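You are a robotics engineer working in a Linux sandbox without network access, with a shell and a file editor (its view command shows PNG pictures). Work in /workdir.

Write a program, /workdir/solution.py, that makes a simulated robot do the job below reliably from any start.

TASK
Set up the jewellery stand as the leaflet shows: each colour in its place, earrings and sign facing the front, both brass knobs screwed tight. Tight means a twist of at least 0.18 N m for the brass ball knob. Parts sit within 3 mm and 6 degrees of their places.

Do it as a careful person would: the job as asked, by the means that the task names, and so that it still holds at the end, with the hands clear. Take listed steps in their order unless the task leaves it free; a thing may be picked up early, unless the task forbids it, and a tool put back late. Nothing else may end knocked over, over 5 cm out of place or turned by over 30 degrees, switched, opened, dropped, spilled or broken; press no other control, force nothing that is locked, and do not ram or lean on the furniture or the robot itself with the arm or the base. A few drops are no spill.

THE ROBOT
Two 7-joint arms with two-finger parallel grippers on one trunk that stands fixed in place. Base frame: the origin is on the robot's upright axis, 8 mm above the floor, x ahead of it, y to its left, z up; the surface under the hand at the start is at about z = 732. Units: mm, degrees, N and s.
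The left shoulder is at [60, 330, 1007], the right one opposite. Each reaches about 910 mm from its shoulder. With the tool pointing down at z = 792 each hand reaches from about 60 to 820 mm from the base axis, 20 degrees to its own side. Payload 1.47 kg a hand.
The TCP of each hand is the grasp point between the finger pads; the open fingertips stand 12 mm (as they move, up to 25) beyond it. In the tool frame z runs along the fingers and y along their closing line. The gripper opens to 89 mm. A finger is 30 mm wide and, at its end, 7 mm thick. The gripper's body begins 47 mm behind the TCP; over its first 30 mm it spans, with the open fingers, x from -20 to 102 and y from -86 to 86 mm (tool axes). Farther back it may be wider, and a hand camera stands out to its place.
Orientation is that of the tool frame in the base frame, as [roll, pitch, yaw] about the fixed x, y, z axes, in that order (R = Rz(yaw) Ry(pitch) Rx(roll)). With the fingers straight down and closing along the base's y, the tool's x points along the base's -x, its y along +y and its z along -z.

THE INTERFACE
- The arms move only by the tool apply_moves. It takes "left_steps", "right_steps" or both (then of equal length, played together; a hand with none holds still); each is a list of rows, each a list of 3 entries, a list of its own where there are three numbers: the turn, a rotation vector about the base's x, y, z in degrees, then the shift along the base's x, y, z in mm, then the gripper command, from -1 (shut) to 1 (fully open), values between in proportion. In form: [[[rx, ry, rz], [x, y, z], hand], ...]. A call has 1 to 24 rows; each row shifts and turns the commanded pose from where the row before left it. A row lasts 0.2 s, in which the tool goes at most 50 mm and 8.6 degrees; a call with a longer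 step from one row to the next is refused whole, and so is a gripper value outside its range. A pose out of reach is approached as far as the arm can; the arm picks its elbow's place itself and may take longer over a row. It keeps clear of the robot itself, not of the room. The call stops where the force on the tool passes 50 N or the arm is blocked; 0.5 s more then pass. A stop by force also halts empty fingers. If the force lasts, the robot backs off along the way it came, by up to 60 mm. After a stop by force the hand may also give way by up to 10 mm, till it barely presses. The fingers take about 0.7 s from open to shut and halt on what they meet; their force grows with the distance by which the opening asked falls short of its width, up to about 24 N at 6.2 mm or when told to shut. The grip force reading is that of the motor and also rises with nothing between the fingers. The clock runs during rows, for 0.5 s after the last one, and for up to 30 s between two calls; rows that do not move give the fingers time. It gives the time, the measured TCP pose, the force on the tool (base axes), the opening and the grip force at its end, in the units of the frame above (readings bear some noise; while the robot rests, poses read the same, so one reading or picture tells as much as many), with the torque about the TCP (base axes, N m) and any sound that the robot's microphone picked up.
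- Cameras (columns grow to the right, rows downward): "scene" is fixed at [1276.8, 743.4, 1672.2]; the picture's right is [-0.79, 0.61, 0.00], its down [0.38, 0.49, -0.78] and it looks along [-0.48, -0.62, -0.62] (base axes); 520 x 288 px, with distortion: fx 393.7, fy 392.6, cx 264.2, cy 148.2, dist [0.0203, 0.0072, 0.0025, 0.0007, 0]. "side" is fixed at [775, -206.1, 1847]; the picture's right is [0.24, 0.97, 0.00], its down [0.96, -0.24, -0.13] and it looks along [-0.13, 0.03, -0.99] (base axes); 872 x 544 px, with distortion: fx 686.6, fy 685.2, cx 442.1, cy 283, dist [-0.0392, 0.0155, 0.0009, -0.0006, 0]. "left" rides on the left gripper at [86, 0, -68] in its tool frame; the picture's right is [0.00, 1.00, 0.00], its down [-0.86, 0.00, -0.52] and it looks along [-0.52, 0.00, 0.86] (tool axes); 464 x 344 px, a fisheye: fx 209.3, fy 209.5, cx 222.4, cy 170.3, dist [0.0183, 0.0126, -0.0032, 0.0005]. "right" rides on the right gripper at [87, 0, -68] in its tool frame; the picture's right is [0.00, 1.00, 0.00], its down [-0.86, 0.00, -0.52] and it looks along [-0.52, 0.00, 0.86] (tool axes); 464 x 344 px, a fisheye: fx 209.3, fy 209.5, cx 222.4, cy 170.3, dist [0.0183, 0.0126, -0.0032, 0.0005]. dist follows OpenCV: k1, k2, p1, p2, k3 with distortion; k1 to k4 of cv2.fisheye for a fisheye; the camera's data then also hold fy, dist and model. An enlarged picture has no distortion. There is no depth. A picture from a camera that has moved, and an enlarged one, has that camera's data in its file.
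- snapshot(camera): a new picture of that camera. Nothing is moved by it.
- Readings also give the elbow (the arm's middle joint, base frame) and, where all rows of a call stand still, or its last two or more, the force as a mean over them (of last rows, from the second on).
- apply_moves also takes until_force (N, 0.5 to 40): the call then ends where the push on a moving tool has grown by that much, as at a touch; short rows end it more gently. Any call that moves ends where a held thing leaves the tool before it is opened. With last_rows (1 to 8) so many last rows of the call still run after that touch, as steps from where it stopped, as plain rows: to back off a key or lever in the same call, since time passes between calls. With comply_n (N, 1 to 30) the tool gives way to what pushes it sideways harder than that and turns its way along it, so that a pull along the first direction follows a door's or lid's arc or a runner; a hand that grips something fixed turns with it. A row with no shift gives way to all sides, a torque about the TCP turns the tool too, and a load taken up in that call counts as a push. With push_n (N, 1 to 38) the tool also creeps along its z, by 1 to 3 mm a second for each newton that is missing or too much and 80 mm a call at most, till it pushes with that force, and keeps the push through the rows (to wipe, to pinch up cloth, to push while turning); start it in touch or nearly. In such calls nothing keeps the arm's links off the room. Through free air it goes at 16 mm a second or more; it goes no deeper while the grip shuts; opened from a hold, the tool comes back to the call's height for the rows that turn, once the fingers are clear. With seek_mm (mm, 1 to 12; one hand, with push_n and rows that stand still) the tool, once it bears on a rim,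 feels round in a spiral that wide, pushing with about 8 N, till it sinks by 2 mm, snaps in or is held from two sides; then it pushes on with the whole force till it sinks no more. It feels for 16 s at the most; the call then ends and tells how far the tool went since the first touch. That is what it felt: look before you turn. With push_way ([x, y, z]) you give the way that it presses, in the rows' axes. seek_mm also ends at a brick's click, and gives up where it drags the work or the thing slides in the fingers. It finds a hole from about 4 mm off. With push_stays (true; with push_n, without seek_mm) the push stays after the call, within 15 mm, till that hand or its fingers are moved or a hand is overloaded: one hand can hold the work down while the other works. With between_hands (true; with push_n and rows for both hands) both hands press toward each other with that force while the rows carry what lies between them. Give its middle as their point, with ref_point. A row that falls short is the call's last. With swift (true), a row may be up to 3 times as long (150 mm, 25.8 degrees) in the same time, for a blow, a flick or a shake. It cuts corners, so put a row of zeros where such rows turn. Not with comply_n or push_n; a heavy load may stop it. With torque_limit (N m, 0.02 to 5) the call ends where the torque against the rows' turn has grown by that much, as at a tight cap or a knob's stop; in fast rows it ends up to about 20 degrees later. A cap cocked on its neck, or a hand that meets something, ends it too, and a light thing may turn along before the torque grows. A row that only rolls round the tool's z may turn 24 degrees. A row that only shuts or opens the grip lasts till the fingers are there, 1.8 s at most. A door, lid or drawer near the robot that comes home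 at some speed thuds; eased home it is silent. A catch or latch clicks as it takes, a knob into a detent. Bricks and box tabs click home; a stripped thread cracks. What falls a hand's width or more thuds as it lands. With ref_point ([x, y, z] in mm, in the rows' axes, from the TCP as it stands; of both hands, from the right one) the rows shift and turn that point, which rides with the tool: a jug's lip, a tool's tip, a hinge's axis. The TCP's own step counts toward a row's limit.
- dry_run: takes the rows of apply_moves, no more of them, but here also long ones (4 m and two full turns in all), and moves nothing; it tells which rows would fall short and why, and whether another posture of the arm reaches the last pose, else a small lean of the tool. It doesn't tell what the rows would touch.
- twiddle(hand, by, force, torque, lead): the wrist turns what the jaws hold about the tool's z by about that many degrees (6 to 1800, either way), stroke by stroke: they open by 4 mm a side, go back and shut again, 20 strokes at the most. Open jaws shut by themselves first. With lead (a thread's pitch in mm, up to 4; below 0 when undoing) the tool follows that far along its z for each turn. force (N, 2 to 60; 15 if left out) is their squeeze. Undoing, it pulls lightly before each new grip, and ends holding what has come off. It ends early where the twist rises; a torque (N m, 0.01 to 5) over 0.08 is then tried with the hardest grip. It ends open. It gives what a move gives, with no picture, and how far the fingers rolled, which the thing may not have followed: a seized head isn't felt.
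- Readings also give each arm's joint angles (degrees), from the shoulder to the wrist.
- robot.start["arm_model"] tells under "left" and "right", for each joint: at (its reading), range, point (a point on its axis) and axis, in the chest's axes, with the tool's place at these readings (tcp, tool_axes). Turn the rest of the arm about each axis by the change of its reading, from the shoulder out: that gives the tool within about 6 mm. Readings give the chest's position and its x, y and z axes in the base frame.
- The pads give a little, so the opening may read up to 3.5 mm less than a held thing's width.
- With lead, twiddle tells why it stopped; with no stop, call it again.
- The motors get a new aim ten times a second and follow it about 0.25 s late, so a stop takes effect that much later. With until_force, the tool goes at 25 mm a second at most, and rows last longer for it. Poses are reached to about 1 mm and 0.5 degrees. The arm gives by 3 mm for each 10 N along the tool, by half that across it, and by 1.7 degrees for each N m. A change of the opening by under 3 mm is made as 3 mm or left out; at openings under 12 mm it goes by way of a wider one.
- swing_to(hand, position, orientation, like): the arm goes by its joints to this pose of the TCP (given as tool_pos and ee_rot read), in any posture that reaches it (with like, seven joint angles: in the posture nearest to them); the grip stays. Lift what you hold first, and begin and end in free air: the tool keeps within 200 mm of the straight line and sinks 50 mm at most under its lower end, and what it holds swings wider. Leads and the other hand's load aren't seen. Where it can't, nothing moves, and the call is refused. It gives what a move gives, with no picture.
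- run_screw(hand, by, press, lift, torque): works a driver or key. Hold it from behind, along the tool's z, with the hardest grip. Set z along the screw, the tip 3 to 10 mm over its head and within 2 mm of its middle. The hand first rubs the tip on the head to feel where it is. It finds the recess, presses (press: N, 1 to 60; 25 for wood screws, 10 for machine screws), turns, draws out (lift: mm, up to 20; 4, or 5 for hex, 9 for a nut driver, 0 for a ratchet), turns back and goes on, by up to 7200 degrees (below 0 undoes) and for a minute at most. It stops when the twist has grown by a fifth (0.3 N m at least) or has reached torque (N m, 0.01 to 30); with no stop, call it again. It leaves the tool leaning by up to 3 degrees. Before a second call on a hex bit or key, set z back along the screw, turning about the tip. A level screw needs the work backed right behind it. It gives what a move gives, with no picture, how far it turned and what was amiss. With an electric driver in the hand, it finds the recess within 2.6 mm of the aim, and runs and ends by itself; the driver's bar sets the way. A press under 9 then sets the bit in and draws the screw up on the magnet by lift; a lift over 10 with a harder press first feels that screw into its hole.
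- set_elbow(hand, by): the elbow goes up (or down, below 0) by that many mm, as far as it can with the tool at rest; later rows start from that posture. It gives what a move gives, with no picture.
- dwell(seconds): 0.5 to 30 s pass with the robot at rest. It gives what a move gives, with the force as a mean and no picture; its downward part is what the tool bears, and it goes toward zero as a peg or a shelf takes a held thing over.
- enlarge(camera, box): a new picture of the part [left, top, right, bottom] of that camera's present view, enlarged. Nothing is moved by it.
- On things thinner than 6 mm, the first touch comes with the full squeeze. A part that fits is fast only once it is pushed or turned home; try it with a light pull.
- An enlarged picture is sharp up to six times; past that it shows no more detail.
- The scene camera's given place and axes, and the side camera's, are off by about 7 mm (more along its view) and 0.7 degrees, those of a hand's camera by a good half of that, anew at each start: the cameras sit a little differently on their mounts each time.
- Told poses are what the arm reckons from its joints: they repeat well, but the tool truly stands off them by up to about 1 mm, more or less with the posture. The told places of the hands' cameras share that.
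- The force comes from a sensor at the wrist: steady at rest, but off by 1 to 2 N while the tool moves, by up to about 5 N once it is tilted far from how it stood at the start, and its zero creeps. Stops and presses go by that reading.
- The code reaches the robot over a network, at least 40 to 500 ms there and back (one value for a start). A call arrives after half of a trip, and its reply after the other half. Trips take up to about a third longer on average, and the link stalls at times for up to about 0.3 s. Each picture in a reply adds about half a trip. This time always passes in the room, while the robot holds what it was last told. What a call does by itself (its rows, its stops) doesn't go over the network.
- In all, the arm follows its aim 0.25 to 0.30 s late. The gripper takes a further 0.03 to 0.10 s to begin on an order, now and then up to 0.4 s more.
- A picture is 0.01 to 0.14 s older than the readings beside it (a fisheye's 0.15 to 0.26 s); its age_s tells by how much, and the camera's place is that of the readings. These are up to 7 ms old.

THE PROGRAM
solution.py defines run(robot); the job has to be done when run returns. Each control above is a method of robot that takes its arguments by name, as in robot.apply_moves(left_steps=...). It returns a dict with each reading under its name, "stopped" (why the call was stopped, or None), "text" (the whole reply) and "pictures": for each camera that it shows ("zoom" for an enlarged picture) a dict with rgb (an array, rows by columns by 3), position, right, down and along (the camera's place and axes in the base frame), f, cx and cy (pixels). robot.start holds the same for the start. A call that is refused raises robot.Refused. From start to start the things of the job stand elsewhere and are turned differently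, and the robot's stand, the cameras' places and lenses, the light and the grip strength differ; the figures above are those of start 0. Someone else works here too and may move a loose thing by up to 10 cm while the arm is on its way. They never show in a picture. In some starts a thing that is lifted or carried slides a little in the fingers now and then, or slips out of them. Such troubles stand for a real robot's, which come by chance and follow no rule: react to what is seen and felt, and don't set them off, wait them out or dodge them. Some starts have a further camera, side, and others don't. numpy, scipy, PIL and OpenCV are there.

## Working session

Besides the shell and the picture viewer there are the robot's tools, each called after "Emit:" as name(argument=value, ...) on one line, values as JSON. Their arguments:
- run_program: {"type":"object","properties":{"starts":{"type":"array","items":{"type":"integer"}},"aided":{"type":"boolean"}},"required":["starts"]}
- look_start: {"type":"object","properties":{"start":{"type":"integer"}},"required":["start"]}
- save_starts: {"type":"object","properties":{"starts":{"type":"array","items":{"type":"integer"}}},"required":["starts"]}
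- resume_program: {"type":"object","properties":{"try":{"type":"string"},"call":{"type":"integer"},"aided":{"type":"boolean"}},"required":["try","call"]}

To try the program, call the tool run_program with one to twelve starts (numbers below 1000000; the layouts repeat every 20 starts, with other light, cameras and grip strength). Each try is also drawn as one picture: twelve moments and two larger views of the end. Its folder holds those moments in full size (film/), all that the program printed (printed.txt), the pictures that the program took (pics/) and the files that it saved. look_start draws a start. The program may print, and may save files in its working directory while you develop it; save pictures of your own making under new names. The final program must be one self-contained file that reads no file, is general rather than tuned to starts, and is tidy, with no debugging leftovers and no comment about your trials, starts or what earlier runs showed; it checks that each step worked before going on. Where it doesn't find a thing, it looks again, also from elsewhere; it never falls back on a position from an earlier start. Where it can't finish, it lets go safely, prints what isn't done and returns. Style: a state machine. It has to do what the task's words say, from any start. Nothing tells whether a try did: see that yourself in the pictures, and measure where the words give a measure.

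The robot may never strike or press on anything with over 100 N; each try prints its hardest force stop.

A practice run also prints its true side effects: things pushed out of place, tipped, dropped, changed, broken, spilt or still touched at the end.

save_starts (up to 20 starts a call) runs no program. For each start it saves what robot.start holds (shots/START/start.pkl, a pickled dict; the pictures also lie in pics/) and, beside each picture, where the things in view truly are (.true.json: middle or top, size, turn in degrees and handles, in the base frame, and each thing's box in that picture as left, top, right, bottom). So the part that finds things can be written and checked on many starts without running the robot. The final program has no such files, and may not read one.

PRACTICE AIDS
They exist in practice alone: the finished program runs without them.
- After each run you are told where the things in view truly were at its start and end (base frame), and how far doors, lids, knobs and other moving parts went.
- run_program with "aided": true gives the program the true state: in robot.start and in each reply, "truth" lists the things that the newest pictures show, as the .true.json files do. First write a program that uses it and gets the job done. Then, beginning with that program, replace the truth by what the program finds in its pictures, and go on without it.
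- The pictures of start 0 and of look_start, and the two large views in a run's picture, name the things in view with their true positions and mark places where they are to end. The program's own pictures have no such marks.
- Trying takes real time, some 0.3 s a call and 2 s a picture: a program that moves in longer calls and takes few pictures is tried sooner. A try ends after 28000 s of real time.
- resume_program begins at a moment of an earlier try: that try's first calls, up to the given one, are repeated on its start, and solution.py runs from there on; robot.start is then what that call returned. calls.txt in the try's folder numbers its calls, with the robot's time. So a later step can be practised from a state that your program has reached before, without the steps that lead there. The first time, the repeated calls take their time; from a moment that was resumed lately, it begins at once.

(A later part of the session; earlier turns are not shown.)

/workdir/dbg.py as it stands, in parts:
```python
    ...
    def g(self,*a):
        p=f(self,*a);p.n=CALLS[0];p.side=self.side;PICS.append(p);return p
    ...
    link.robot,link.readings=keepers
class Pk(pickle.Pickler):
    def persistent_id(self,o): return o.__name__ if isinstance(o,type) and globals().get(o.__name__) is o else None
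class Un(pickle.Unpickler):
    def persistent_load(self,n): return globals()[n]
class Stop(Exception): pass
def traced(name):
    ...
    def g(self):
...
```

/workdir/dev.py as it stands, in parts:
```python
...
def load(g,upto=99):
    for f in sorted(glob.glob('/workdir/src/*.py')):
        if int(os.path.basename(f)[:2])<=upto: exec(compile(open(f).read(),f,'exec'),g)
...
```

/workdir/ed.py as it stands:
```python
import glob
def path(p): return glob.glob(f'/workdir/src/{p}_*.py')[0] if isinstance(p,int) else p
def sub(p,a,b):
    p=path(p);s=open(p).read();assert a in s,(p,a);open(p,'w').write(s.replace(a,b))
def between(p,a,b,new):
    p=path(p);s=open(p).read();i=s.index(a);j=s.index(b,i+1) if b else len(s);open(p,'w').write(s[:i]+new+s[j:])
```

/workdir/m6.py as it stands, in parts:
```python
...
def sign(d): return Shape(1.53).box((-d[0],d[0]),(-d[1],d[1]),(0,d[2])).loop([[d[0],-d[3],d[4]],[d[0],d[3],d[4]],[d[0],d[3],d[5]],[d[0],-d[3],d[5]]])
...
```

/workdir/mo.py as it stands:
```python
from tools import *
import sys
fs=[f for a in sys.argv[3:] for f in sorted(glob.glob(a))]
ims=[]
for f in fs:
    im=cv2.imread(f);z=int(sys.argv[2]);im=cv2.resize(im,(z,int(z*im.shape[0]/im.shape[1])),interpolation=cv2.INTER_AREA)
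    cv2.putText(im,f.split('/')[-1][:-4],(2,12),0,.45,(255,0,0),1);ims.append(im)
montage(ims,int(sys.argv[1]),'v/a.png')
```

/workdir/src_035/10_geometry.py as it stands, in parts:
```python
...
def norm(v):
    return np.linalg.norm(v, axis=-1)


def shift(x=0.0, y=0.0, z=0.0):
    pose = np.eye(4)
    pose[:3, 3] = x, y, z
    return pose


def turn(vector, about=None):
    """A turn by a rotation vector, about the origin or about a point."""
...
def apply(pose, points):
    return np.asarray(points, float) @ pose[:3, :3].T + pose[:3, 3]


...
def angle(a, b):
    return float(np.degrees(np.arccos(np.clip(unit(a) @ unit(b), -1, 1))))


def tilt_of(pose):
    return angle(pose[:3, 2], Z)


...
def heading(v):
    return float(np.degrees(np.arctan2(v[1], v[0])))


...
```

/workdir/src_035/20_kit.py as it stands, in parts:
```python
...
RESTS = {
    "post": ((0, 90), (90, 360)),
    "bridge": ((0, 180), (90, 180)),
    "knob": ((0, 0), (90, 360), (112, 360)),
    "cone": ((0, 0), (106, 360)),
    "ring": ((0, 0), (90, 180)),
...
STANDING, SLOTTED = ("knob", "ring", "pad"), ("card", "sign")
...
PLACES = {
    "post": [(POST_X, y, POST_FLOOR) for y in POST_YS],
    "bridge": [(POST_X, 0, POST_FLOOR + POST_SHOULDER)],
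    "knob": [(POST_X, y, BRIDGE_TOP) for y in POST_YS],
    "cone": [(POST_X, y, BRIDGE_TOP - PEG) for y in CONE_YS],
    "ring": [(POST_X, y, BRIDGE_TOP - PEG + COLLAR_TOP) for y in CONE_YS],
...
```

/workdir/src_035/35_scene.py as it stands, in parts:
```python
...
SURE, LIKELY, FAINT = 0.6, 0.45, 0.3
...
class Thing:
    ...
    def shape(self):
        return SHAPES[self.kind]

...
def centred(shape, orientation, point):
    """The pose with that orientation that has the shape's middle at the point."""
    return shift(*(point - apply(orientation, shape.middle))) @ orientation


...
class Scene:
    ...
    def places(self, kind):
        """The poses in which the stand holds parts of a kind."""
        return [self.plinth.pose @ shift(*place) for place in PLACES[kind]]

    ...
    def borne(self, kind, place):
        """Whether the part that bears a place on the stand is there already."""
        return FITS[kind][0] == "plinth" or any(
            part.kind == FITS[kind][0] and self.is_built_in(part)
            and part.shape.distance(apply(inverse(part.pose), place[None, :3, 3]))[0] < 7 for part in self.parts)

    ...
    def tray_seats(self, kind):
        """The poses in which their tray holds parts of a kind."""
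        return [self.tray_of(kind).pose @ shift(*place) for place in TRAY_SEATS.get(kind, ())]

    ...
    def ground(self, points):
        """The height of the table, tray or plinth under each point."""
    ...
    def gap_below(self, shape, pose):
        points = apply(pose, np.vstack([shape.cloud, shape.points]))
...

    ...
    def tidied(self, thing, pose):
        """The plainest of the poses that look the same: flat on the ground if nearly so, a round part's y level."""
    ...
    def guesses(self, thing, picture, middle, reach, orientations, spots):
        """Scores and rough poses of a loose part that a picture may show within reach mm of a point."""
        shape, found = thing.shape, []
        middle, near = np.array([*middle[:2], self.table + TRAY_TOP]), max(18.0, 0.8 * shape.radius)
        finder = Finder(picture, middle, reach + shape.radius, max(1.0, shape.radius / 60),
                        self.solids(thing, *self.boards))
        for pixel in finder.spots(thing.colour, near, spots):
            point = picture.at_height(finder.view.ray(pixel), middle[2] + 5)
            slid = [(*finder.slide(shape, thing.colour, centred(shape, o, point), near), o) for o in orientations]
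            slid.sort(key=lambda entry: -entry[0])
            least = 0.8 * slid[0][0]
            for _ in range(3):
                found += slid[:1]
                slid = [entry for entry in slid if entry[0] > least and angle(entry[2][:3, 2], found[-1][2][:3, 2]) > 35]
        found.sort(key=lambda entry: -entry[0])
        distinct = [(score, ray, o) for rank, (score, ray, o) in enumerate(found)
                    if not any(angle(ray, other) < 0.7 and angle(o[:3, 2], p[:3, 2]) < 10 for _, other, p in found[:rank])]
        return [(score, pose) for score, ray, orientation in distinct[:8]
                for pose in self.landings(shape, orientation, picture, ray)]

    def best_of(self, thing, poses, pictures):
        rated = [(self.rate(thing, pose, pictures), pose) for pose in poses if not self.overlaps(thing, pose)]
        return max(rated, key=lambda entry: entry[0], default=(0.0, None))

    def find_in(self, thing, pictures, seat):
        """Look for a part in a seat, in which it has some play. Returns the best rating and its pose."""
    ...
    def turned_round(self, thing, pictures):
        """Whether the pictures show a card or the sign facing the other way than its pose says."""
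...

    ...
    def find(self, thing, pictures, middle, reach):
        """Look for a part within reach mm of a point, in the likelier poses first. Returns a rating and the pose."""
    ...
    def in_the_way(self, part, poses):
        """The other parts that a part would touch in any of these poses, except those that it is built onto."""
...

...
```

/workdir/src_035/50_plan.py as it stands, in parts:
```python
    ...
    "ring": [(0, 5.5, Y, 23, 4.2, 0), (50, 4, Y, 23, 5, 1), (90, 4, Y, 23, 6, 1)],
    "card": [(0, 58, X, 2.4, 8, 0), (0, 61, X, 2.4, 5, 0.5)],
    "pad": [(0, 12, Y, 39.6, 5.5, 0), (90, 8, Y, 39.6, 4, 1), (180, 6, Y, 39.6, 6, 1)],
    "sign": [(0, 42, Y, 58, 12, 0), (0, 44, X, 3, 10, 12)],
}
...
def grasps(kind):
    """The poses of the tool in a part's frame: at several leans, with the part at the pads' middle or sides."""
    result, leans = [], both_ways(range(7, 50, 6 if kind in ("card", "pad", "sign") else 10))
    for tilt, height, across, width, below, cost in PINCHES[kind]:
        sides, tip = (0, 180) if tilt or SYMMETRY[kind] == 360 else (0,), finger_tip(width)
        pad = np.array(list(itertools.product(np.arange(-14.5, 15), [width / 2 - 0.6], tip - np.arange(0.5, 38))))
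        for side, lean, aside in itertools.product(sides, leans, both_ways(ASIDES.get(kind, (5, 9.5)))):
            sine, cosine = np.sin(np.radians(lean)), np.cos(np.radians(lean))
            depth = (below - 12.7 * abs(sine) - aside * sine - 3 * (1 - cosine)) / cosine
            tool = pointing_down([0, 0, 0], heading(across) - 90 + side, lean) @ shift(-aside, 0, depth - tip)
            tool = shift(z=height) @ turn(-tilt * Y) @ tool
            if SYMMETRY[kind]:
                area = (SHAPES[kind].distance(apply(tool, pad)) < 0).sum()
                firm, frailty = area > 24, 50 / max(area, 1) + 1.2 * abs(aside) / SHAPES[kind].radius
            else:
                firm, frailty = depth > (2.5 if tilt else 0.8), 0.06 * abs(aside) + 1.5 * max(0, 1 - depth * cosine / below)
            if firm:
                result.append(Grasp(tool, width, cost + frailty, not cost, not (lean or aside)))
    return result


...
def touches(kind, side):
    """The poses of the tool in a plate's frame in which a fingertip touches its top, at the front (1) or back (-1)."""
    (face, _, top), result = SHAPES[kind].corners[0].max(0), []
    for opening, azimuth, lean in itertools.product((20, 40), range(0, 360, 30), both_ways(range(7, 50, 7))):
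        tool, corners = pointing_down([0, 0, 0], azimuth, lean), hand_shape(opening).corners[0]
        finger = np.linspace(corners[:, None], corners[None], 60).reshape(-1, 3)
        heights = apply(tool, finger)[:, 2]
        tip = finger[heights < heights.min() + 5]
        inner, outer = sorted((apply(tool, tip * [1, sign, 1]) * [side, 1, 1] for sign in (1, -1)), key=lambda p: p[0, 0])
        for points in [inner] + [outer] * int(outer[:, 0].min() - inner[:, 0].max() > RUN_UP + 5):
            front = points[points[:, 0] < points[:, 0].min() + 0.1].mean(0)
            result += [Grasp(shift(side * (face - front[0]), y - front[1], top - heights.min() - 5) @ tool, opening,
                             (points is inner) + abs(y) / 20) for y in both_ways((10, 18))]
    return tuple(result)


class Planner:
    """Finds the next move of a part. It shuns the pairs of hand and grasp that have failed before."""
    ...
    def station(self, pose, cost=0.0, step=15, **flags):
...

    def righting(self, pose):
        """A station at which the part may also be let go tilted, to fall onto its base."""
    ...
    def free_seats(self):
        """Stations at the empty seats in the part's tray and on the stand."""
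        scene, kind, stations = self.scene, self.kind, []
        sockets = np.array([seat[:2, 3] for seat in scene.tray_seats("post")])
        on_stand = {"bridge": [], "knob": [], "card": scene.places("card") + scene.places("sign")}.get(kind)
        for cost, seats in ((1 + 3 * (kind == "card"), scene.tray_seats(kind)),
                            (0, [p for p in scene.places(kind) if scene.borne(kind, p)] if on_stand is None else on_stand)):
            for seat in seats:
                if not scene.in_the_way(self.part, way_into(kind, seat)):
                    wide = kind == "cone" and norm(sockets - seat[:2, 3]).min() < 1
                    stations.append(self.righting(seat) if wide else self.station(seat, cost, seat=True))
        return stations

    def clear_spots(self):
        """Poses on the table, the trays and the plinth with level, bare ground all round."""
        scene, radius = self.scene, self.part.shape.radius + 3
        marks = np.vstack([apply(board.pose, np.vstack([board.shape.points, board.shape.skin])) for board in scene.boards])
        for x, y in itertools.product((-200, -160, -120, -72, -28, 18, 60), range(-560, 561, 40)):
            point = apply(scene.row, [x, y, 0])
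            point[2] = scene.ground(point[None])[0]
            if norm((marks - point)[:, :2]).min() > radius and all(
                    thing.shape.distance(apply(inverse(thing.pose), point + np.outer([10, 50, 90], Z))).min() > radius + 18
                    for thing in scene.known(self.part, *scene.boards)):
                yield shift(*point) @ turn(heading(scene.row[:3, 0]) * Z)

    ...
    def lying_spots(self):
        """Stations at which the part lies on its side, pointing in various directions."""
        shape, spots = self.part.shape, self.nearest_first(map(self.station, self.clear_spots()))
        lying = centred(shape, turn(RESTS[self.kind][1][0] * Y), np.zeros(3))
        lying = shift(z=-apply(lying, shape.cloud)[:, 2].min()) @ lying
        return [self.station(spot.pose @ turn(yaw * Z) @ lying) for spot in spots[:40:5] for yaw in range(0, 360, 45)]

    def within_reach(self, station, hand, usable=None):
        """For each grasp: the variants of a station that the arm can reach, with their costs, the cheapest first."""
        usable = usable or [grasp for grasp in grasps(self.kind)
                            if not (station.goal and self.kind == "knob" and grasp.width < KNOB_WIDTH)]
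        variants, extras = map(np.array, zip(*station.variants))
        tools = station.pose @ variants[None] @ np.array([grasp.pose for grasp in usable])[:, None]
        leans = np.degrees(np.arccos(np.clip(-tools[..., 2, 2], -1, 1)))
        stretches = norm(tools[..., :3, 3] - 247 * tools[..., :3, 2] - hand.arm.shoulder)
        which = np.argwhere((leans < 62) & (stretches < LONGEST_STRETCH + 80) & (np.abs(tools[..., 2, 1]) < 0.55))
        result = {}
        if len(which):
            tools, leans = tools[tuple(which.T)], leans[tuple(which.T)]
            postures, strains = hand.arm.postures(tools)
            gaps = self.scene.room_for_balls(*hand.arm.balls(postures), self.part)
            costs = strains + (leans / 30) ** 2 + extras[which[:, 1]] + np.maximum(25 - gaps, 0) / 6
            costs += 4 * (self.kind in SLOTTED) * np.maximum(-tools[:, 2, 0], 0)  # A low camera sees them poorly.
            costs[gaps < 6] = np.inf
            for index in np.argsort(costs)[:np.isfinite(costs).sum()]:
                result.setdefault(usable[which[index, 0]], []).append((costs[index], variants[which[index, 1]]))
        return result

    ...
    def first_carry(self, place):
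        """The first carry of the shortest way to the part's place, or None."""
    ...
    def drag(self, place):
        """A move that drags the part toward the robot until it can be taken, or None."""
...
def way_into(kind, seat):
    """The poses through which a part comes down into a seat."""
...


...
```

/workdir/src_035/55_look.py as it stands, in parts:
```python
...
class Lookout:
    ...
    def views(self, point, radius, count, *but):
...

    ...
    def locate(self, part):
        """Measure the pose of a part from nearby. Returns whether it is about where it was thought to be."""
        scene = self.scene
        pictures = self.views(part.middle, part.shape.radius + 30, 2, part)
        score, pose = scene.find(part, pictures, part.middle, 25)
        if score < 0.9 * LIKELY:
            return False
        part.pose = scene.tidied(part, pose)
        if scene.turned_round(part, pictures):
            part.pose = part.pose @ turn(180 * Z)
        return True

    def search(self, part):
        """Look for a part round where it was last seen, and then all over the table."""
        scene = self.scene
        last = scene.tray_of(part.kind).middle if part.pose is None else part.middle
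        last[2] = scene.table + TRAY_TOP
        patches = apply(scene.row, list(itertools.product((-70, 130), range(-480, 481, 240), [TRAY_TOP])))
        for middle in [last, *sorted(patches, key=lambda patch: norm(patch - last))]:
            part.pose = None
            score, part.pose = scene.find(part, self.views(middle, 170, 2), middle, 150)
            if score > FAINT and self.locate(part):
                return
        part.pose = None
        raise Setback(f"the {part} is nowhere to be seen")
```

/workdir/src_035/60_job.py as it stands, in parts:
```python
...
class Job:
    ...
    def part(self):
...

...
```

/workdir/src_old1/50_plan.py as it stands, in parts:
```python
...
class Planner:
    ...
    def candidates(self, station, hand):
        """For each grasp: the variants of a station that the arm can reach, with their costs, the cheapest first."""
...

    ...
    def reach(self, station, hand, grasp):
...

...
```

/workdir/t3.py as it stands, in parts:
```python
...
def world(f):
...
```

View /workdir/runs/035_start60/film.png

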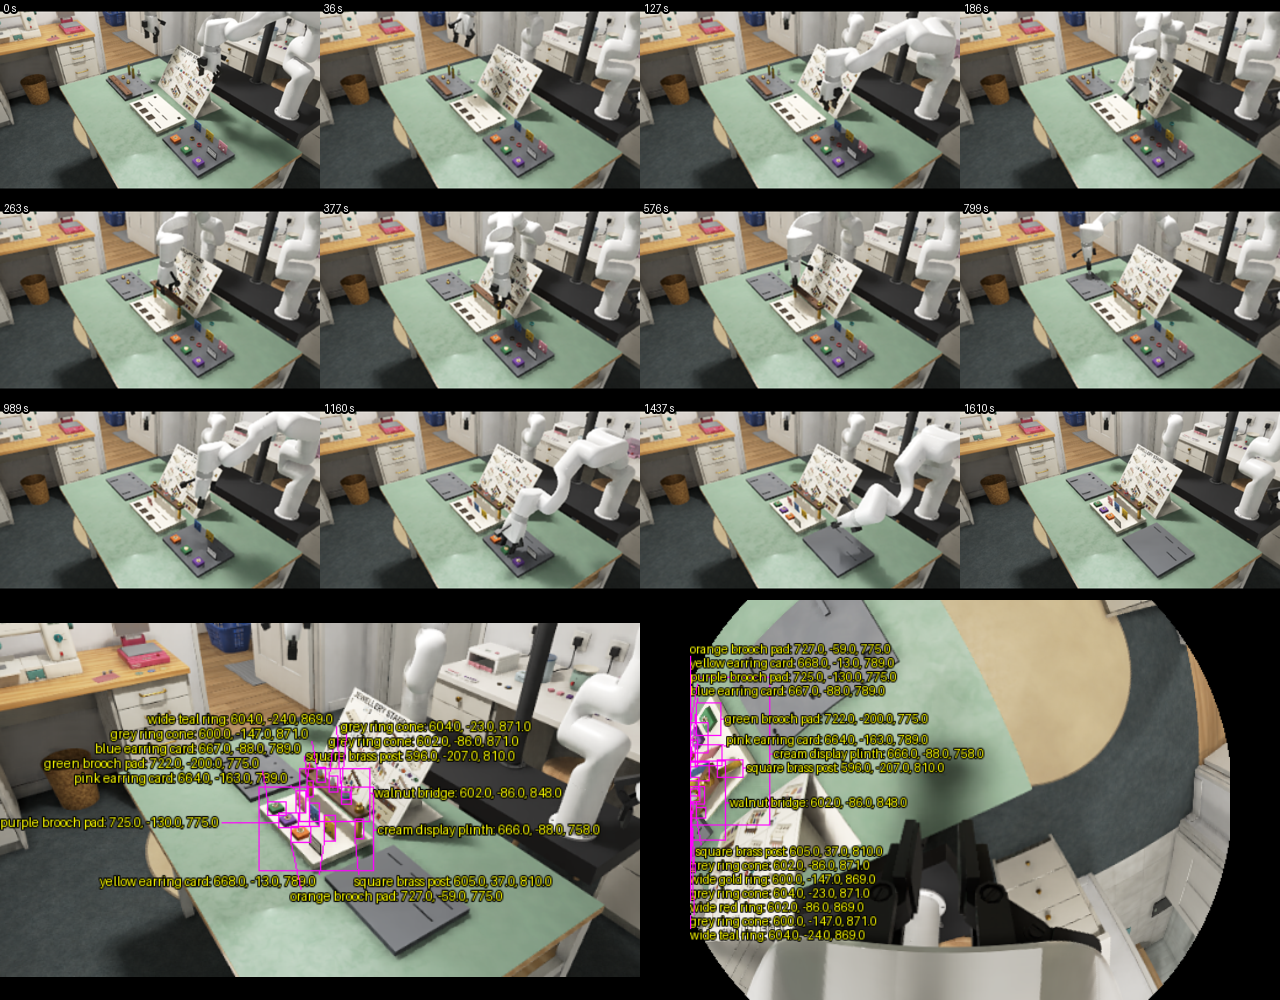

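```bash
cd /workdir && cat > /tmp/e.py <<'EOF'
from ed import *
sub('dbg.py','''class Pk(pickle.Pickler):
''','''class Pk(pickle.Pickler):
    def reducer_override(self,o):
        if isinstance(o,Picture): return object.__new__,(Picture,),{k:v for k,v in o.__dict__.items() if not(isinstance(v,np.ndarray) and v.nbytes>1e5) and k not in('tints',)}
        return NotImplemented
''')
EOF
PYTHONPATH=. python3 /tmp/e.py; sed -n 12,45p src/30_pictures.py; rm -f runs/02[5-9]*/j*.pkl runs/03[0-4]*/j*.pkl; df -h . | tail -1; for s in 61 64 65; do grep -B3 -A3 "no longer" runs/035_start$s/log.txt | cut -c1-140; echo; done; grep -B4 -A12 "have not shut" runs/035_start62/log.txt | grep -v "fit " | cut -c1-140
```

```text
class Camera:
    """A hand camera: its lens, its place on the tool as told and as measured, and its colour cast."""

    def __init__(self, shot, tool):
        self.told = inverse(tool) @ told_pose(shot)
        self.mount = self.told.copy()
        self.gains = np.ones(3, np.float32)
        self.wide = Picture(shot, self)


class Picture:
    """A picture of a hand camera. Blockers are the (shape, pose) pairs of the hand itself."""

    def __init__(self, shot, camera, opening=OPEN):
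        self.camera, self.opening, self.aim = camera, opening, np.eye(4)
        self.tool = told_pose(shot) @ inverse(camera.told)
        self.blockers = [(hand_shape(round(opening), False), self.tool)]
        self.develop(shot)

    def develop(self, shot):
        self.shot, self.tints = shot, {}
        self.rgb = cv2.GaussianBlur(np.asarray(shot["rgb"], np.float32), (0, 0), 0.7)
        self.size = np.array(self.rgb.shape[1::-1])
        self.slopes = [cv2.Sobel(self.rgb, -1, dx, 1 - dx, scale=1 / 8) for dx in (1, 0)]
        lit = (self.rgb.min(2) > 8) & (self.rgb.max(2) < 250)
        self.grain = max(0.3, float(np.median(norm(self.slopes[0])[lit])) if lit.any() else 0)

    @property
    def pose(self):
        return self.tool @ self.camera.mount @ self.aim

    @property
    def eye(self):
        return self.pose[:3, 3]
/dev/vda        252G   29G   53G  35% /
127 locate_knobX gold knob [ 634.5 -416.4  748.7] tilt 0 [ 1.1 -0.1 -0.4] 2s
131 locate_knobX gold knob [ 764.5 -287.7  764.7] tilt 0 [ 0.1 -0.3  0. ] 2s
131 plan_knobX right cost 0.5  [ 734.7 -478.7  734.2] lean 7/7 tilt 0 41 41 1s
134 approach_knobX SETBACK the gold knob is no longer where it was
134 recover_knobX 0s
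147 locate_knobX gold knob [ 761.6 -231.4  764.7] tilt 0 [-2.8 56.2  0. ] 6s
147 plan_knobX right cost 1.5  [ 734.7 -478.7  734.2] lean 17/17 tilt 0 41 41 2s

96 verify_bridge0 True [1.  0.3 0.3] [   0.3   -0.3 -179.9] lean 6.0 [('pink', 1), ('blue', 1), ('yell', 1)] 0s
101 locate_knob1 gold knob [ 714.9 -537.5  769.5] tilt 0 [-0.4 -0.3  0. ] 2s
101 plan_knob1 right cost 0.1  goal lean 0/0 tilt 0 41 41 1s
104 approach_knob1 SETBACK the gold knob is no longer where it was
104 recover_knob1 0s
117 locate_knob1 gold knob [ 652.8 -474.7  769.5] tilt 0 [-62.1  62.8   0. ] 6s
117 plan_knob1 right cost 1.7  goal lean 17/17 tilt 0 41 41 1s

536 verify_card2 True [ 2.8  0.3 -1.2] [ 0.4  6.1 -0.1] lean 6.0 [('pink', 6), ('blue', 1), ('yell', 6)] 0s
541 locate_pad0 green pad [743.8 338.5 760.3] tilt 0 [ -0.2   0.9 -15.9] 3s
541 plan_pad0 left cost 4.7  goal lean 19/19 tilt 0 56 56 0s
544 approach_pad0 SETBACK the green pad is no longer where it was
544 recover_pad0 0s
557 locate_pad0 green pad [666.5 299.5 760.3] tilt 0 [-77.3 -38.9  -0. ] 7s
557 plan_pad0 left cost 6.7  goal lean 31/31 tilt 0 56 56 0s

660 verify_pad0 True [ 0.4 -0.2  0.9] [ 0.2 -0.5  0.1] lean 0.8 [('pink', 0), ('blue', 6), ('yell', 6)] 0s
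665 locate_pad1 purple pad [797.4 307.4 764.4] tilt 0 [-0.8 -1.4 -2.5] 3s
665 plan_pad1 left cost 1.3  [551.  263.5 737.6] lean 13/13 tilt 0 56 56 4s
670 grasp_pad1 SETBACK the fingers have not shut on the purple pad
671 recover_pad1 0s
676 locate_pad1 purple pad [786.4 245.7 761.7] tilt 179 [-10.5 -62.4  19. ] 2s
676 plan_pad1 SETBACK no grip takes the purple pad to its place for now
676 recover_pad1 0s
680 locate_pad2 orange pad [790.3 138.3 764.4] tilt 0 [ -0.2  -1.4 -19.3] 3s
680 plan_pad2 left cost 1.9  [551.  263.5 737.6] lean 13/13 tilt 0 56 56 4s
686 grasp_pad2 39.9 27.6 [-0.2 -1.7  0.8] 0s
   regrip False [ 0.1  0.  -0.6  0.3 -0.1 -0.1] sup 0.75
   call 690 apply_moves stopped in row 7 (left hand): the force on the tool changed by as much as was asked; the commanded pose now lies on 
690 set_down_pad2 0s
697 locate_pad2 orange pad [551.4 262.6 751.3] tilt 0 [ 0.5 -0.9  2.9] 3s
697 plan_pad2 right cost 8.9  [ 562.1 -377.6  737.6] lean 43/43 tilt 0 56 56 2s
```

```bash
cd /workdir && sed -n '/locate_pad1/,/verify_pad1/p' runs/035_start64/log.txt | grep -v "fit " | cut -c1-140;  sed -n '/locate_knob0/,/verify_knob0 True/p' runs/035_start66/log.txt | cut -c1-160
```

```text
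494 locate_pad1 purple pad [699.6 324.8 768.8] tilt 0 [0.4 0.8 3. ] 3s
494 plan_pad1 left cost 9.9  goal lean 37/37 tilt 0 56 46 0s
501 grasp_pad1 40.0 28.1 [ 0.2 -0.8  0. ] 0s
   regrip True [ 3.8  0.1 -1.2  0.1  2.6  0.2] sup 0.61
504 align_pad1 0s
   regrip False [0.3 0.1 0.1 0.9 0.1 1. ] sup 0.60
   press [ 0.8  0.7 -1.8] [-0.2  0.1  5.8]
   press [ 0.6  0.7 -1.5] [0.  0.3 5.5]
513 seat_pad1 CARRY [-0.8  0.8 19.6 -1.6  0.2 -0.4] [ 0.2 -0.1 -0.2] 0s
   regrip False [-0.4 -0.2 -0.2  0.6 -0.1  0.4] sup 0.61
   press [ 0.6  0.1 -3. ] [-3.5  1.5  6.5]
   press [-0.1  0.4 -0.5] [-1.   0.2  5.8]
522 seat_pad1 CARRY [-0.9  0.9 18.2 -1.4  0.7 -0.2] [ 0.2 -0.5 -0.2] 0s
   regrip False [-0.5  0.3  0.4 -0.1 -1.9 -0.1] sup 0.62
   press [ 1.   0.6 -2.1] [-2.   1.7  6.5]
   press [-0.1  0.4 -0.4] [-1.3  1.1  5.6]
531 seat_pad1 SETBACK the purple pad does not go into its place
531 recover_pad1 0s
   regrip False [-0.1 -0.2 -0.4  0.4  0.   0.2] sup 0.52
535 set_down_pad1 0s
542 locate_pad1 purple pad [702.9 321.3 768.9] tilt 0 [ 1.5 -3.9  0.1] 3s
542 plan_pad1 left cost 9.8  goal lean 37/37 tilt 0 56 46 0s
548 grasp_pad1 40.0 27.8 [ 0.2 -0.5  0.3] 0s
   regrip False [-1.1 -0.5  1.9 -0.1  2.4 -0.1] sup 0.92
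   press [ 0.3  0.5 -8.1] [ 1.5 -1.5  5.2]
553 seat_pad1 RELEASE [ 0.5  0.6 -0.3 -1.1 -0.2 -0. ] [ 1.5 -1.5  5.2] 0s
556 verify_pad1 True [0.1 0.2 1.4] [ -1.2  -1.9 -90.1] lean 0.2 [('pink', 6), ('blue', 0), ('yell', 6)] 0s
301 locate_knob0 gold knob [486.7 353.3 763.4] tilt 0 [ 0.4 -0.3 -0. ] 2s
301 plan_knob0 left cost 3.1  goal lean 17/17 tilt 0 41 41 1s
308 grasp_knob0 25.5 28.1 [-0.4  0.6 -0.1] 0s
   regrip False [ 0.8 -0.2  0.2 -0.3  0.  -0.2] sup 0.80
   fit anchor plinth [ 0.1  0.3 -0.4 -0.   0.  -0. ] sup [69. 92.] free [-0.  -0.   0.3 -0.1  0.3  0. ]
   fit true_place post [ 0.4 -0.3 -0.   0.   0.  -0. ] sup [25. 17.] free [ 0.   0.3 -0.6  0.3 -0.2 -0. ]
   press [ 0.2 -0.5 -5.9] [-0.6  1.   5.4]
314 seat_knob0 RELEASE [ 0.6 -0.4  5.6 -0.2 -0.2 -0.3] [-0.6  1.   5.4] 0s
   fit find_in gold knob 0.86 [ 0.3 -0.1  5.9  0.5  0.3  0. ]
317 verify_knob0 False [ 0.7 -0.7  5.9] [  0.5   0.4 -45. ] lean 1.4 [('pink', 1), ('blue', 1), ('yell', 1)] 0s
323 mount_knob0 right 14 lean 0 1s
375 screw_knob0 SETBACK the knob turns without getting tight
376 recover_knob0 0s
381 locate_knob0 gold knob [ 697.6 -100.6  872.1] tilt 0 [-1.3 -0.8 -5.9] 1s
385 mount_knob0 right 14 lean 0 1s
   call 387 apply_moves stopped in row 3 (right hand): the torque grew by the amount asked; the commanded pose is now the measured one []
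394 tighten_knob0 VERIFY 20.0 0s
   fit find_in gold knob 0.89 [ 0.7 -0.5 -0.4  0.  -0.1 -0. ]
395 verify_knob0 True [ 0.2 -1.2 -0.4] [ 0.  -0.1 -0. ] lean 0.4 [('pink', 1), ('blue', 1), ('yell', 1)] 0s
```

```bash
cd /workdir && python3 mo.py 4 464 runs/035_start64/o0503*.png runs/035_start64/o0550*.png runs/035_start64/o0673*.png runs/035_start64/o0689*.png
```

```text
(no output)
```

View /workdir/v/a.png

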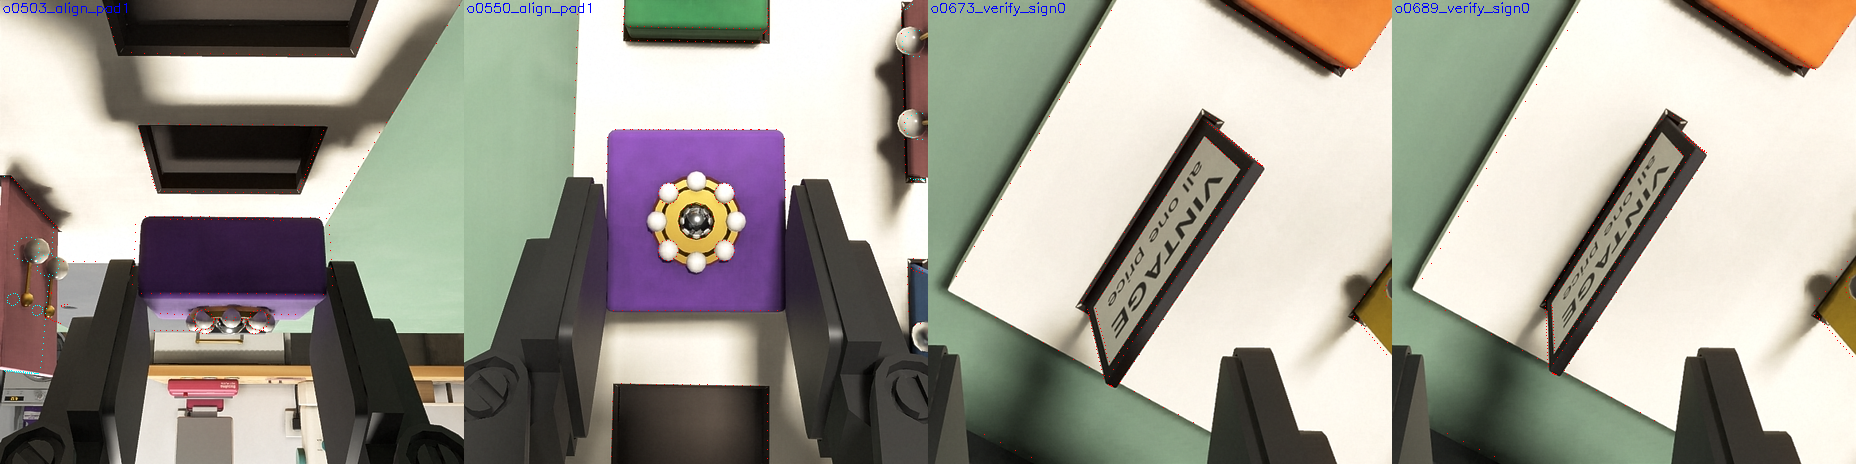

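```bash
cd /workdir && grep -B2 -A3 "slipped" runs/035_start60/log.txt | cut -c1-170; grep -c "regrip True" runs/035*/log.txt; grep -h "seat_.* CARRY" runs/035*/log.txt | awk '{print $2}' | sort | uniq -c; grep -h "verify.*False" runs/035*/log.txt | grep -v knob | cut -c1-90; cat src/10_geometry.py | sed -n '/^class Shape/,$p'
```

```text
464 plan_card1 right cost 2.6  goal lean 13/13 tilt 0 18 18 1s
   call 472 apply_moves stopped in row 6 (right hand): the held thing left the tool; the commanded pose is now the measured one []
472 grasp_card1 SETBACK the blue card has slipped out of the fingers
473 recover_card1 0s
479 locate_card1 blue card [584.6 154.3 782.1] tilt 6 [ -3.1  -3.  -11.1] 2s
479 plan_card1 right cost 2.9  goal lean 12/13 tilt 0 18 18 1s
--
500 plan_card2 left cost 2.3  goal lean 8/7 tilt 0 18 18 1s
   call 506 apply_moves stopped in row 6 (left hand): the held thing left the tool; the commanded pose is now the measured one []
506 grasp_card2 SETBACK the yellow card has slipped out of the fingers
507 recover_card2 0s
512 locate_card2 yellow card [587.8 245.8 782.1] tilt 6 [ -1.4   0.1 -11. ] 1s
512 plan_card2 left cost 2.3  goal lean 9/7 tilt 0 18 18 1s
--
576 grasp_pad1 40.0 26.6 [ 0.6  0.1 -1.4] 0s
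   call 577 apply_moves stopped in row 6 (left hand): the held thing left the tool; the commanded pose is now the measured one []
577 carry_pad1 SETBACK the purple pad has slipped out of the fingers
577 recover_pad1 0s
590 locate_pad1 purple pad [736.2 278.4 775.4] tilt 0 [-24.6 102.5   2.8] 8s
590 plan_pad1 left cost 2.0  [728.  -61.2 764.1] lean 19/19 tilt 0 56 56 5s
runs/035_start60/log.txt:1
runs/035_start61/log.txt:0
runs/035_start62/log.txt:3
runs/035_start63/log.txt:0
runs/035_start64/log.txt:1
runs/035_start65/log.txt:0
runs/035_start66/log.txt:1
runs/035_start67/log.txt:0
      3 seat_knob1
      2 seat_pad1
657 verify_sign0 False [-2.9  0.2 -0.7] [ 0.5 -5.1 -0.3] lean -6.0 [('pink', 1), ('blue', 
665 verify_sign0 False [-2.6  0.1 -0.7] [ 0.5 -5.1 -0.3] lean -6.0 [('pink', 1), ('blue', 
673 verify_sign0 False [-2.2  0.2 -0.6] [ 0.5 -5.1 -0.2] lean -5.6 [('pink', 1), ('blue', 
681 verify_sign0 False [-2.2  0.5 -0.6] [ 0.5 -5.2 -0.2] lean -5.6 [('pink', 1), ('blue', 
600 verify_card1 False [ 1.7 -0.5 -0.8] [-0.3  2.8 -0.2] lean 3.2 [('pink', 0), ('blue', 3
class Shape:
    """A solid made of convex pieces, with the edges that a camera can see on it.

    Its trim is a set of surface points that differ from its main colour and so tell its sides apart.
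    """

    def __init__(self, spacing=1.5):
        self.spacing = spacing
        self.corners, self.planes, self.rounds, self.balls = [], [], [], []
        self.points = self.tangents = self.trim = np.zeros((0, 3))
        self.middle, self.radius = np.zeros(3), 0.0

    def piece(self, corners):
        corners = np.asarray(corners, float)
        self.corners.append(corners)
        self.planes.append(np.unique(np.round(ConvexHull(corners).equations, 5), axis=0))
        self.cloud = np.vstack(self.corners)
        self.all_planes = np.vstack(self.planes)
        self.first_plane = np.cumsum([0] + [len(p) for p in self.planes[:-1]])
        self.middle = (self.cloud.min(0) + self.cloud.max(0)) / 2
        self.half_size = self.cloud.max(0) - self.middle
        self.radius = norm(self.cloud - self.middle).max()
        return self

    def mark(self, points, tangents):
        self.points = np.vstack([self.points, points])
        self.tangents = np.vstack([self.tangents, np.broadcast_to(unit(tangents), np.shape(points))])
        return self

    def trimmed(self, xs, ys, zs):
        self.trim = np.array(list(itertools.product(xs, ys, zs)), float)
        return self

    def line(self, a, b, spacing=None):
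        a, b = np.asarray(a, float), np.asarray(b, float)
        count = max(1, round(norm(b - a) / (spacing or self.spacing)))
        return self.mark(a + np.outer((np.arange(count) + 1) / (count + 1), b - a), b - a)

    def loop(self, corners, spacing=None):
        for a, b in zip(corners, np.roll(corners, 1, axis=0)):
            self.line(a, b, spacing)
        return self

    def oblong(self, x, y, z, size_x, size_y, spacing=None):
        signs = np.array([[-1, -1, 0], [1, -1, 0], [1, 1, 0], [-1, 1, 0]])
        return self.loop(signs * [size_x / 2, size_y / 2, 0] + [x, y, z], spacing)

    def rim(self, radius, z, x=0.0, y=0.0):
        points = circle(radius, 0, max(12, round(2 * np.pi * radius / self.spacing)))
        return self.mark(points + [x, y, z], np.cross(Z, points))

    def box(self, xs, ys, zs, edges=True, spacing=None, pose=np.eye(4)):
        corners = apply(pose, list(itertools.product(xs, ys, zs)))
        for i, bit in itertools.product(range(8), (1, 2, 4)):
            if edges and not i & bit:
                self.line(corners[i], corners[i | bit], spacing)
        return self.piece(corners)

    def lathe(self, *profile, rims=(0, -1)):
        """A convex body of revolution about z, from (radius, z) pairs."""
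        self.rounds += list(zip(profile, profile[1:]))
        for index in rims:
            self.rim(*profile[index])
        return self.piece(np.vstack([circle(r, z, 20) for r, z in profile]))

    def ball(self, middle, radius):
        self.balls.append((np.array(middle, float), radius))
        return self.piece(middle + radius * np.vstack([np.eye(3), -np.eye(3), circle(0.82, 0.58, 4), circle(0.82, -0.58, 4)]))

    def edges(self, eye):
        """Points and tangents of the creases, and of the outlines seen from the eye."""
        points, tangents = [self.points], [self.tangents]
        for (r0, z0), (r1, z1) in self.rounds:
            cosine = (r0 + (r1 - r0) * (eye[2] - z0) / (z1 - z0)) / max(norm(eye[:2]), 1e-6)
            if abs(cosine) >= 0.97:
                continue
            count = max(1, round(np.hypot(r1 - r0, z1 - z0) / self.spacing))
            for side in (-1, 1):
                phase = np.arctan2(eye[1], eye[0]) + side * np.arccos(cosine)
                out = np.array([np.cos(phase), np.sin(phase), 0])
                along = (r1 - r0) * out + (z1 - z0) * Z
                points.append(r0 * out + z0 * Z + np.outer((np.arange(count) + 0.5) / count, along))
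                tangents.append(np.tile(unit(along), (count, 1)))
        for middle, radius in self.balls:
            out = apply(turn(swing(Z, eye - middle)), circle(1, 0, 16))
            points.append(middle + radius * out)
            tangents.append(np.cross(unit(eye - middle), out))
        return np.vstack(points), np.vstack(tangents)

    def skin(self):
        """Points along the edges of all pieces, for measuring gaps."""
        points = [self.cloud]
        for corners in self.corners:
            hull = ConvexHull(corners)
            for face, side in zip(*np.nonzero(hull.neighbors > np.arange(len(hull.neighbors))[:, None])):
                if hull.equations[face, :3] @ hull.equations[hull.neighbors[face, side], :3] < 0.999:
                    a, b = corners[np.delete(hull.simplices[face], side)]
                    points.append(np.linspace(a, b, int(norm(b - a) / 4) + 2)[1:-1])
        return np.vstack(points)

    def distance(self, points):
        """A lower bound of each point's distance from the solid, negative inside it."""
        heights = points @ self.all_planes[:, :3].T + self.all_planes[:, 3]
        return np.maximum.reduceat(heights, self.first_plane, axis=1).min(1)

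    def hides(self, points, eye, grown=0.0):
        """Which of the points the solid hides from the eye."""
        if not len(points):
            return np.zeros(0, bool)
        normals, offsets = self.all_planes[:, :3], self.all_planes[:, 3] - grown
        here = points @ normals.T + offsets
        fall = here - (normals @ eye + offsets)
        fall[np.abs(fall) < 1e-9] = 1e-9
        crossing = here / fall
        enters = np.maximum.reduceat(np.where(fall > 0, crossing, 0), self.first_plane, axis=1)
        leaves = np.minimum.reduceat(np.where(fall < 0, crossing, 1), self.first_plane, axis=1)
        return (np.maximum(enters, 0) < np.minimum(leaves, 1)).any(1)


def gap_between(first, second, most):
    """The gap between two (shape, pose) pairs, measured up to most mm."""
    if norm(apply(first[1], first[0].middle) - apply(second[1], second[0].middle)) \
            > first[0].radius + second[0].radius + most:
        return most
    for (shape, pose), (other, other_pose) in ((first, second), (second, first)):
        points = apply(inverse(other_pose) @ pose, shape.skin)
        points = points[(np.abs(points - other.middle) < other.half_size + most).all(1)]
        if len(points):
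            most = min(most, other.distance(points).min())
    return most
```

```bash
cd /workdir && cat > /tmp/e.py <<'EOF'
from ed import *
sub(50,'''            costs += 4 * (self.kind in SLOTTED) * np.maximum(-tools[:, 2, 0], 0)  # A low camera sees them poorly.
''','''            if self.kind in (*SLOTTED, "pad"):  # A low camera sees these poorly.
                costs += 4 * np.maximum(-tools[:, 2, 0], 0)
''')
sub(50,'(points is inner) + abs(y) / 20)','(points is inner) + 2 * bool(azimuth % 90) + abs(y) / 20)')
sub(50,'''(0, 61, X, 2.4, 5, 0.5)],''','''(0, 61, X, 2.4, 5, 0.5), (-90, 48, Y, 50, 0.9, 12), (90, 46, Y, 50, 3, 12)],''')
sub(50,'''(0, 44, X, 3, 10, 12)],''','''(0, 44, X, 3, 10, 12), (-90, 40, Y, 58, 1.2, 12), (90, 40, Y, 58, 1.2, 12)],''')
sub(50,'firm, frailty = area > 24,','firm, frailty = area > (24 if below > 3 else 2),')
sub(50,'''        lying = centred(shape, turn(RESTS[self.kind][1][0] * Y), np.zeros(3))
''','''        face_up = self.kind in SLOTTED and self.source.pose[2, 0] > 0
        lying = centred(shape, turn(RESTS[self.kind][0 if face_up else 1][0] * Y), np.zeros(3))
''')
between(50,'''        on_stand = {"bridge"''','''    def clear_spots''','''        on_stand = [place for place in scene.places(kind) if scene.borne(kind, place) and kind not in ("bridge", "knob")]
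        seats = [(1 + 3 * (kind == "card"), seat) for seat in scene.tray_seats(kind)]
        seats += [(0, seat) for seat in on_stand + scene.places("sign") * (kind == "card")]
        if kind in SLOTTED and tilt_of(self.source.pose) > 45:
            seats += [(cost, seat @ turn(180 * Z)) for cost, seat in seats]
        for cost, seat in seats:
            if not scene.in_the_way(self.part, way_into(kind, seat)):
                wide = kind == "cone" and norm(sockets - seat[:2, 3]).min() < 1
                stations.append(self.righting(seat) if wide else self.station(seat, cost, seat=True))
        return stations

''')
between(55,'''        pictures = self.views(part.middle, part.shape.radius + 30, 2, part)''','''    def search(''','''        for _ in range(3):
            expected = part.middle
            pictures = self.views(expected, part.shape.radius + 30, 2, part)
            score, pose = scene.find(part, pictures, expected, 25)
            if score < 0.9 * LIKELY:
                break
            part.pose = scene.tidied(part, pose)
            if scene.turned_round(part, pictures):
                part.pose = part.pose @ turn(180 * Z)
            if norm((part.middle - expected)[:2]) < 25:
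                return True
        return False

''')
EOF
PYTHONPATH=. python3 /tmp/e.py; cat > /tmp/t.py <<'EOF'
from dev import *
load(globals())
for k in('card','sign'):
    G=grasps(k);print(k,len(G))
    for sg in(1,-1): print(sorted({(round(angle(g.pose[:3,2],-Z)),round(g.cost)) for g in G if g.width>10 and g.cost>=12 and g.pose[0,2]*sg>0})[:14])
EOF
PYTHONPATH=. python3 /tmp/t.py
```

```text
Traceback (most recent call last):
  File "/tmp/t.py", line 1, in <module>
    from dev import *
  File "/workdir/dev.py", line 1, in <module>
    from tools import *
  File "/workdir/tools.py", line 1, in <module>
    import numpy as np, cv2, json, glob, pickle
ModuleNotFoundError: No module named 'cv2'
```

```bash
cd /workdir && cat > r.sh <<'EOF'
#!/bin/bash
cd /workdir; export OMP_NUM_THREADS=1 OPENBLAS_NUM_THREADS=1 PYTHONPATH=/workdir:$PYTHONPATH; python3 "$@"
EOF
chmod +x r.sh; ./r.sh -c "
from ed import *
sub(50,'if norm((station.pose - place)[:3, 3]) > 10]','if not np.allclose(station.pose, place)]')"; ./r.sh /tmp/t.py; cat > t7.py <<'EOF'
from t3 import *
rng=np.random.default_rng(int(sys.argv[1]))
fs=sorted(glob.glob('data/??.pkl'))[int(sys.argv[1])::4]
for f in fs:
  for kind in sys.argv[2].split(','):
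    sc,hands=world(f);o=f[5:7]+' '+kind;t0=time.time()
    for k in PLACES:
        if k==kind: break
        for t,p in zip([t for t in sc.parts if t.kind==k],sc.places(k)): t.pose=p
    t=[t for t in sc.parts if t.kind==kind][0];place=sc.places(kind)[0];m0=t.middle
    for tilt,_ in [r for r in RESTS[kind] if r[0]][:2]*2:
        for _ in range(300):
            yaw=rng.uniform(0,360);P=centred(t.shape,turn(yaw*Z)@turn(tilt*Y),m0+rng.uniform(-70,70,3)*[1,1,0]+50*Z);P=shift(z=-sc.gap_below(t.shape,P))@P
            if not sc.in_the_way(t,[P]) and np.ptp(sc.ground(apply(P,t.shape.cloud)))<1: break
        t.pose=P;o+=' | %d/%d '%(tilt,yaw)
        for n in range(6):
            t1=time.time();Pl=Planner(sc,hands,t);cr=Pl.first_carry(place) or Pl.drag(place)
            if time.time()-t1>10: o+='(%.0fs)'%(time.time()-t1)
            if cr is None: o+='XXXX';break
            o+='D' if cr.drags else '%s%.0f'%(cr.hand.side[0].upper() if tilt_of(cr.put.station.pose)<20 else cr.hand.side[0],cr.cost)
            t.pose=cr.put.station.pose
            if cr.put.station.goal: break
    print(o,flush=True)
EOF
./r.sh t7.py 0 card,sign > o0.txt 2>&1 & timeout 560 ./r.sh t7.py 1 card,sign; cat o0.txt
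```

```text
card 596
[(41, 15), (41, 22), (47, 15), (47, 16), (53, 15), (59, 14), (59, 15), (65, 14), (65, 15), (65, 21), (71, 14), (71, 16), (77, 13), (77, 14)]
[(41, 18), (41, 19), (47, 18), (53, 18), (53, 19), (59, 18), (59, 20), (65, 17), (65, 18), (71, 16), (71, 17), (77, 16), (83, 14), (83, 15)]
sign 516
[(41, 17), (47, 17), (53, 16), (53, 17), (59, 16), (65, 15), (65, 16), (65, 29), (71, 15), (71, 19), (77, 15), (77, 16), (83, 14), (83, 19)]
[(41, 17), (47, 17), (53, 16), (53, 17), (59, 16), (65, 15), (65, 16), (65, 29), (71, 15), (71, 19), (77, 15), (77, 16), (83, 14), (83, 19)]
21 card | -90/14 DDDDDD | 101/302 DDDDDD | -90/98 DDDDDD | 101/266 DDDDDD
21 sign | -90/154 DDDDDD | 90/7 DXXXX | -90/166 DDDDDD | 90/271 DDDXXXX
43 card | -90/99 l15L31L4 | 101/177 l14L29L4 | -90/49 l14L31L4 | 101/257 l14L29L4
43 sign | -90/308 DDDXXXX | 90/56 DDDDDD | -90/199 DDDDDD | 90/259 DDDDDXXXX
48 card | -90/103 DDDDDD | 101/111 DDDDDD | -90/347 DDDDDD | 101/85 DDDDDD
48 sign | -90/81 DDDXXXX | 90/308 DDDDDD | -90/273 DDXXXX | 90/219 DDDDDD
52 card | -90/60 DDDDDXXXX | 101/270 DDDDDD | -90/25 DDDDDD | 101/3 DDDDDD
52 sign | -90/38 DDDDDD | 90/15 DDXXXX | -90/72 DDDDDD | 90/88 DDDXXXX
57 card | -90/76 l15L31L5 | 101/41 l16L30L5 | -90/271 DL32L5 | 101/337 l14L30L5
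20 card | -90/310 DDDDDD | 101/107 DDDDD(11s)D | -90/272 DDDDDD | 101/95 DDD(12s)DDD
20 sign | -90/291 DDDDDD | 90/146 DDDDDD | -90/149 DDDDDD | 90/28 DDDDDD
42 card | -90/317 DDDDDD | 101/188 DDDDDD | -90/271 DDDDDD | 101/295 DDDDDD
42 sign | -90/351 DDXXXX | 90/83 DDDDDD | -90/29 DDDDDD | 90/306 DDDDDD
47 card | -90/129 DDDDDD | 101/224 DDDDDXXXX | -90/299 DDDDDD | 101/116 DDDDDD
```

```bash
cd /workdir && pkill -f t7.py; cat > /tmp/t.py <<'EOF'
from t3 import *
sc,hands=world('data/21.pkl');kind='sign'
for k in PLACES:
    if k==kind: break
    for t,p in zip([t for t in sc.parts if t.kind==k],sc.places(k)): t.pose=p
t=sc.parts[-1];m0=t.middle
P=centred(t.shape,turn(0*Z)@turn(-90*Y),m0+[0,-50,50]);t.pose=shift(z=-sc.gap_below(t.shape,P))@P
Pl=Planner(sc,hands,t);h=hands[0]
ok=lambda st:[(round(angle(g.pose[:3,2],-Z)),int(np.sign(g.pose[0,2])),bool(Pl.reach(st,h,g))) for g in Pl.candidates(st,h,None) if g.cost>12 and g.width>10]
print(ok(Pl.source))
for st in Pl.free_seats(): print(st.pose[:3,3],heading(st.pose[:3,0]),ok(st))
EOF
./r.sh /tmp/t.py | sed -e 's/True/T/g' -e 's/False/F/g' -e 's/, /,/g'
```

```text
[(90,-1,T),(90,-1,T),(90,-1,T),(90,-1,T),(90,-1,T),(83,-1,T),(83,-1,T),(83,-1,T),(83,-1,T),(77,-1,T),(97,-1,T),(97,-1,T),(97,-1,T),(97,-1,T),(97,-1,T),(77,-1,T),(77,-1,T),(103,-1,T),(103,-1,T),(103,-1,T),(103,-1,T),(103,-1,T),(109,-1,T),(109,-1,T),(109,-1,T),(109,-1,T),(109,-1,T),(71,-1,T),(71,-1,T),(71,-1,T),(115,-1,T),(115,-1,T),(115,-1,T),(115,-1,T),(115,-1,T),(121,-1,T),(121,-1,T),(71,-1,F),(71,-1,F),(71,-1,F),(121,-1,F)]
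[632.5  470.89 734.88] 8.172242611207155 []
[748.21 160.62 740.88] 10.583595256291366 [(41,1,F),(41,1,F)]
[632.5  470.89 734.88] -171.82775738879283 []
[748.21 160.62 740.88] -169.41640474370865 [(41,-1,F),(41,-1,F)]
```

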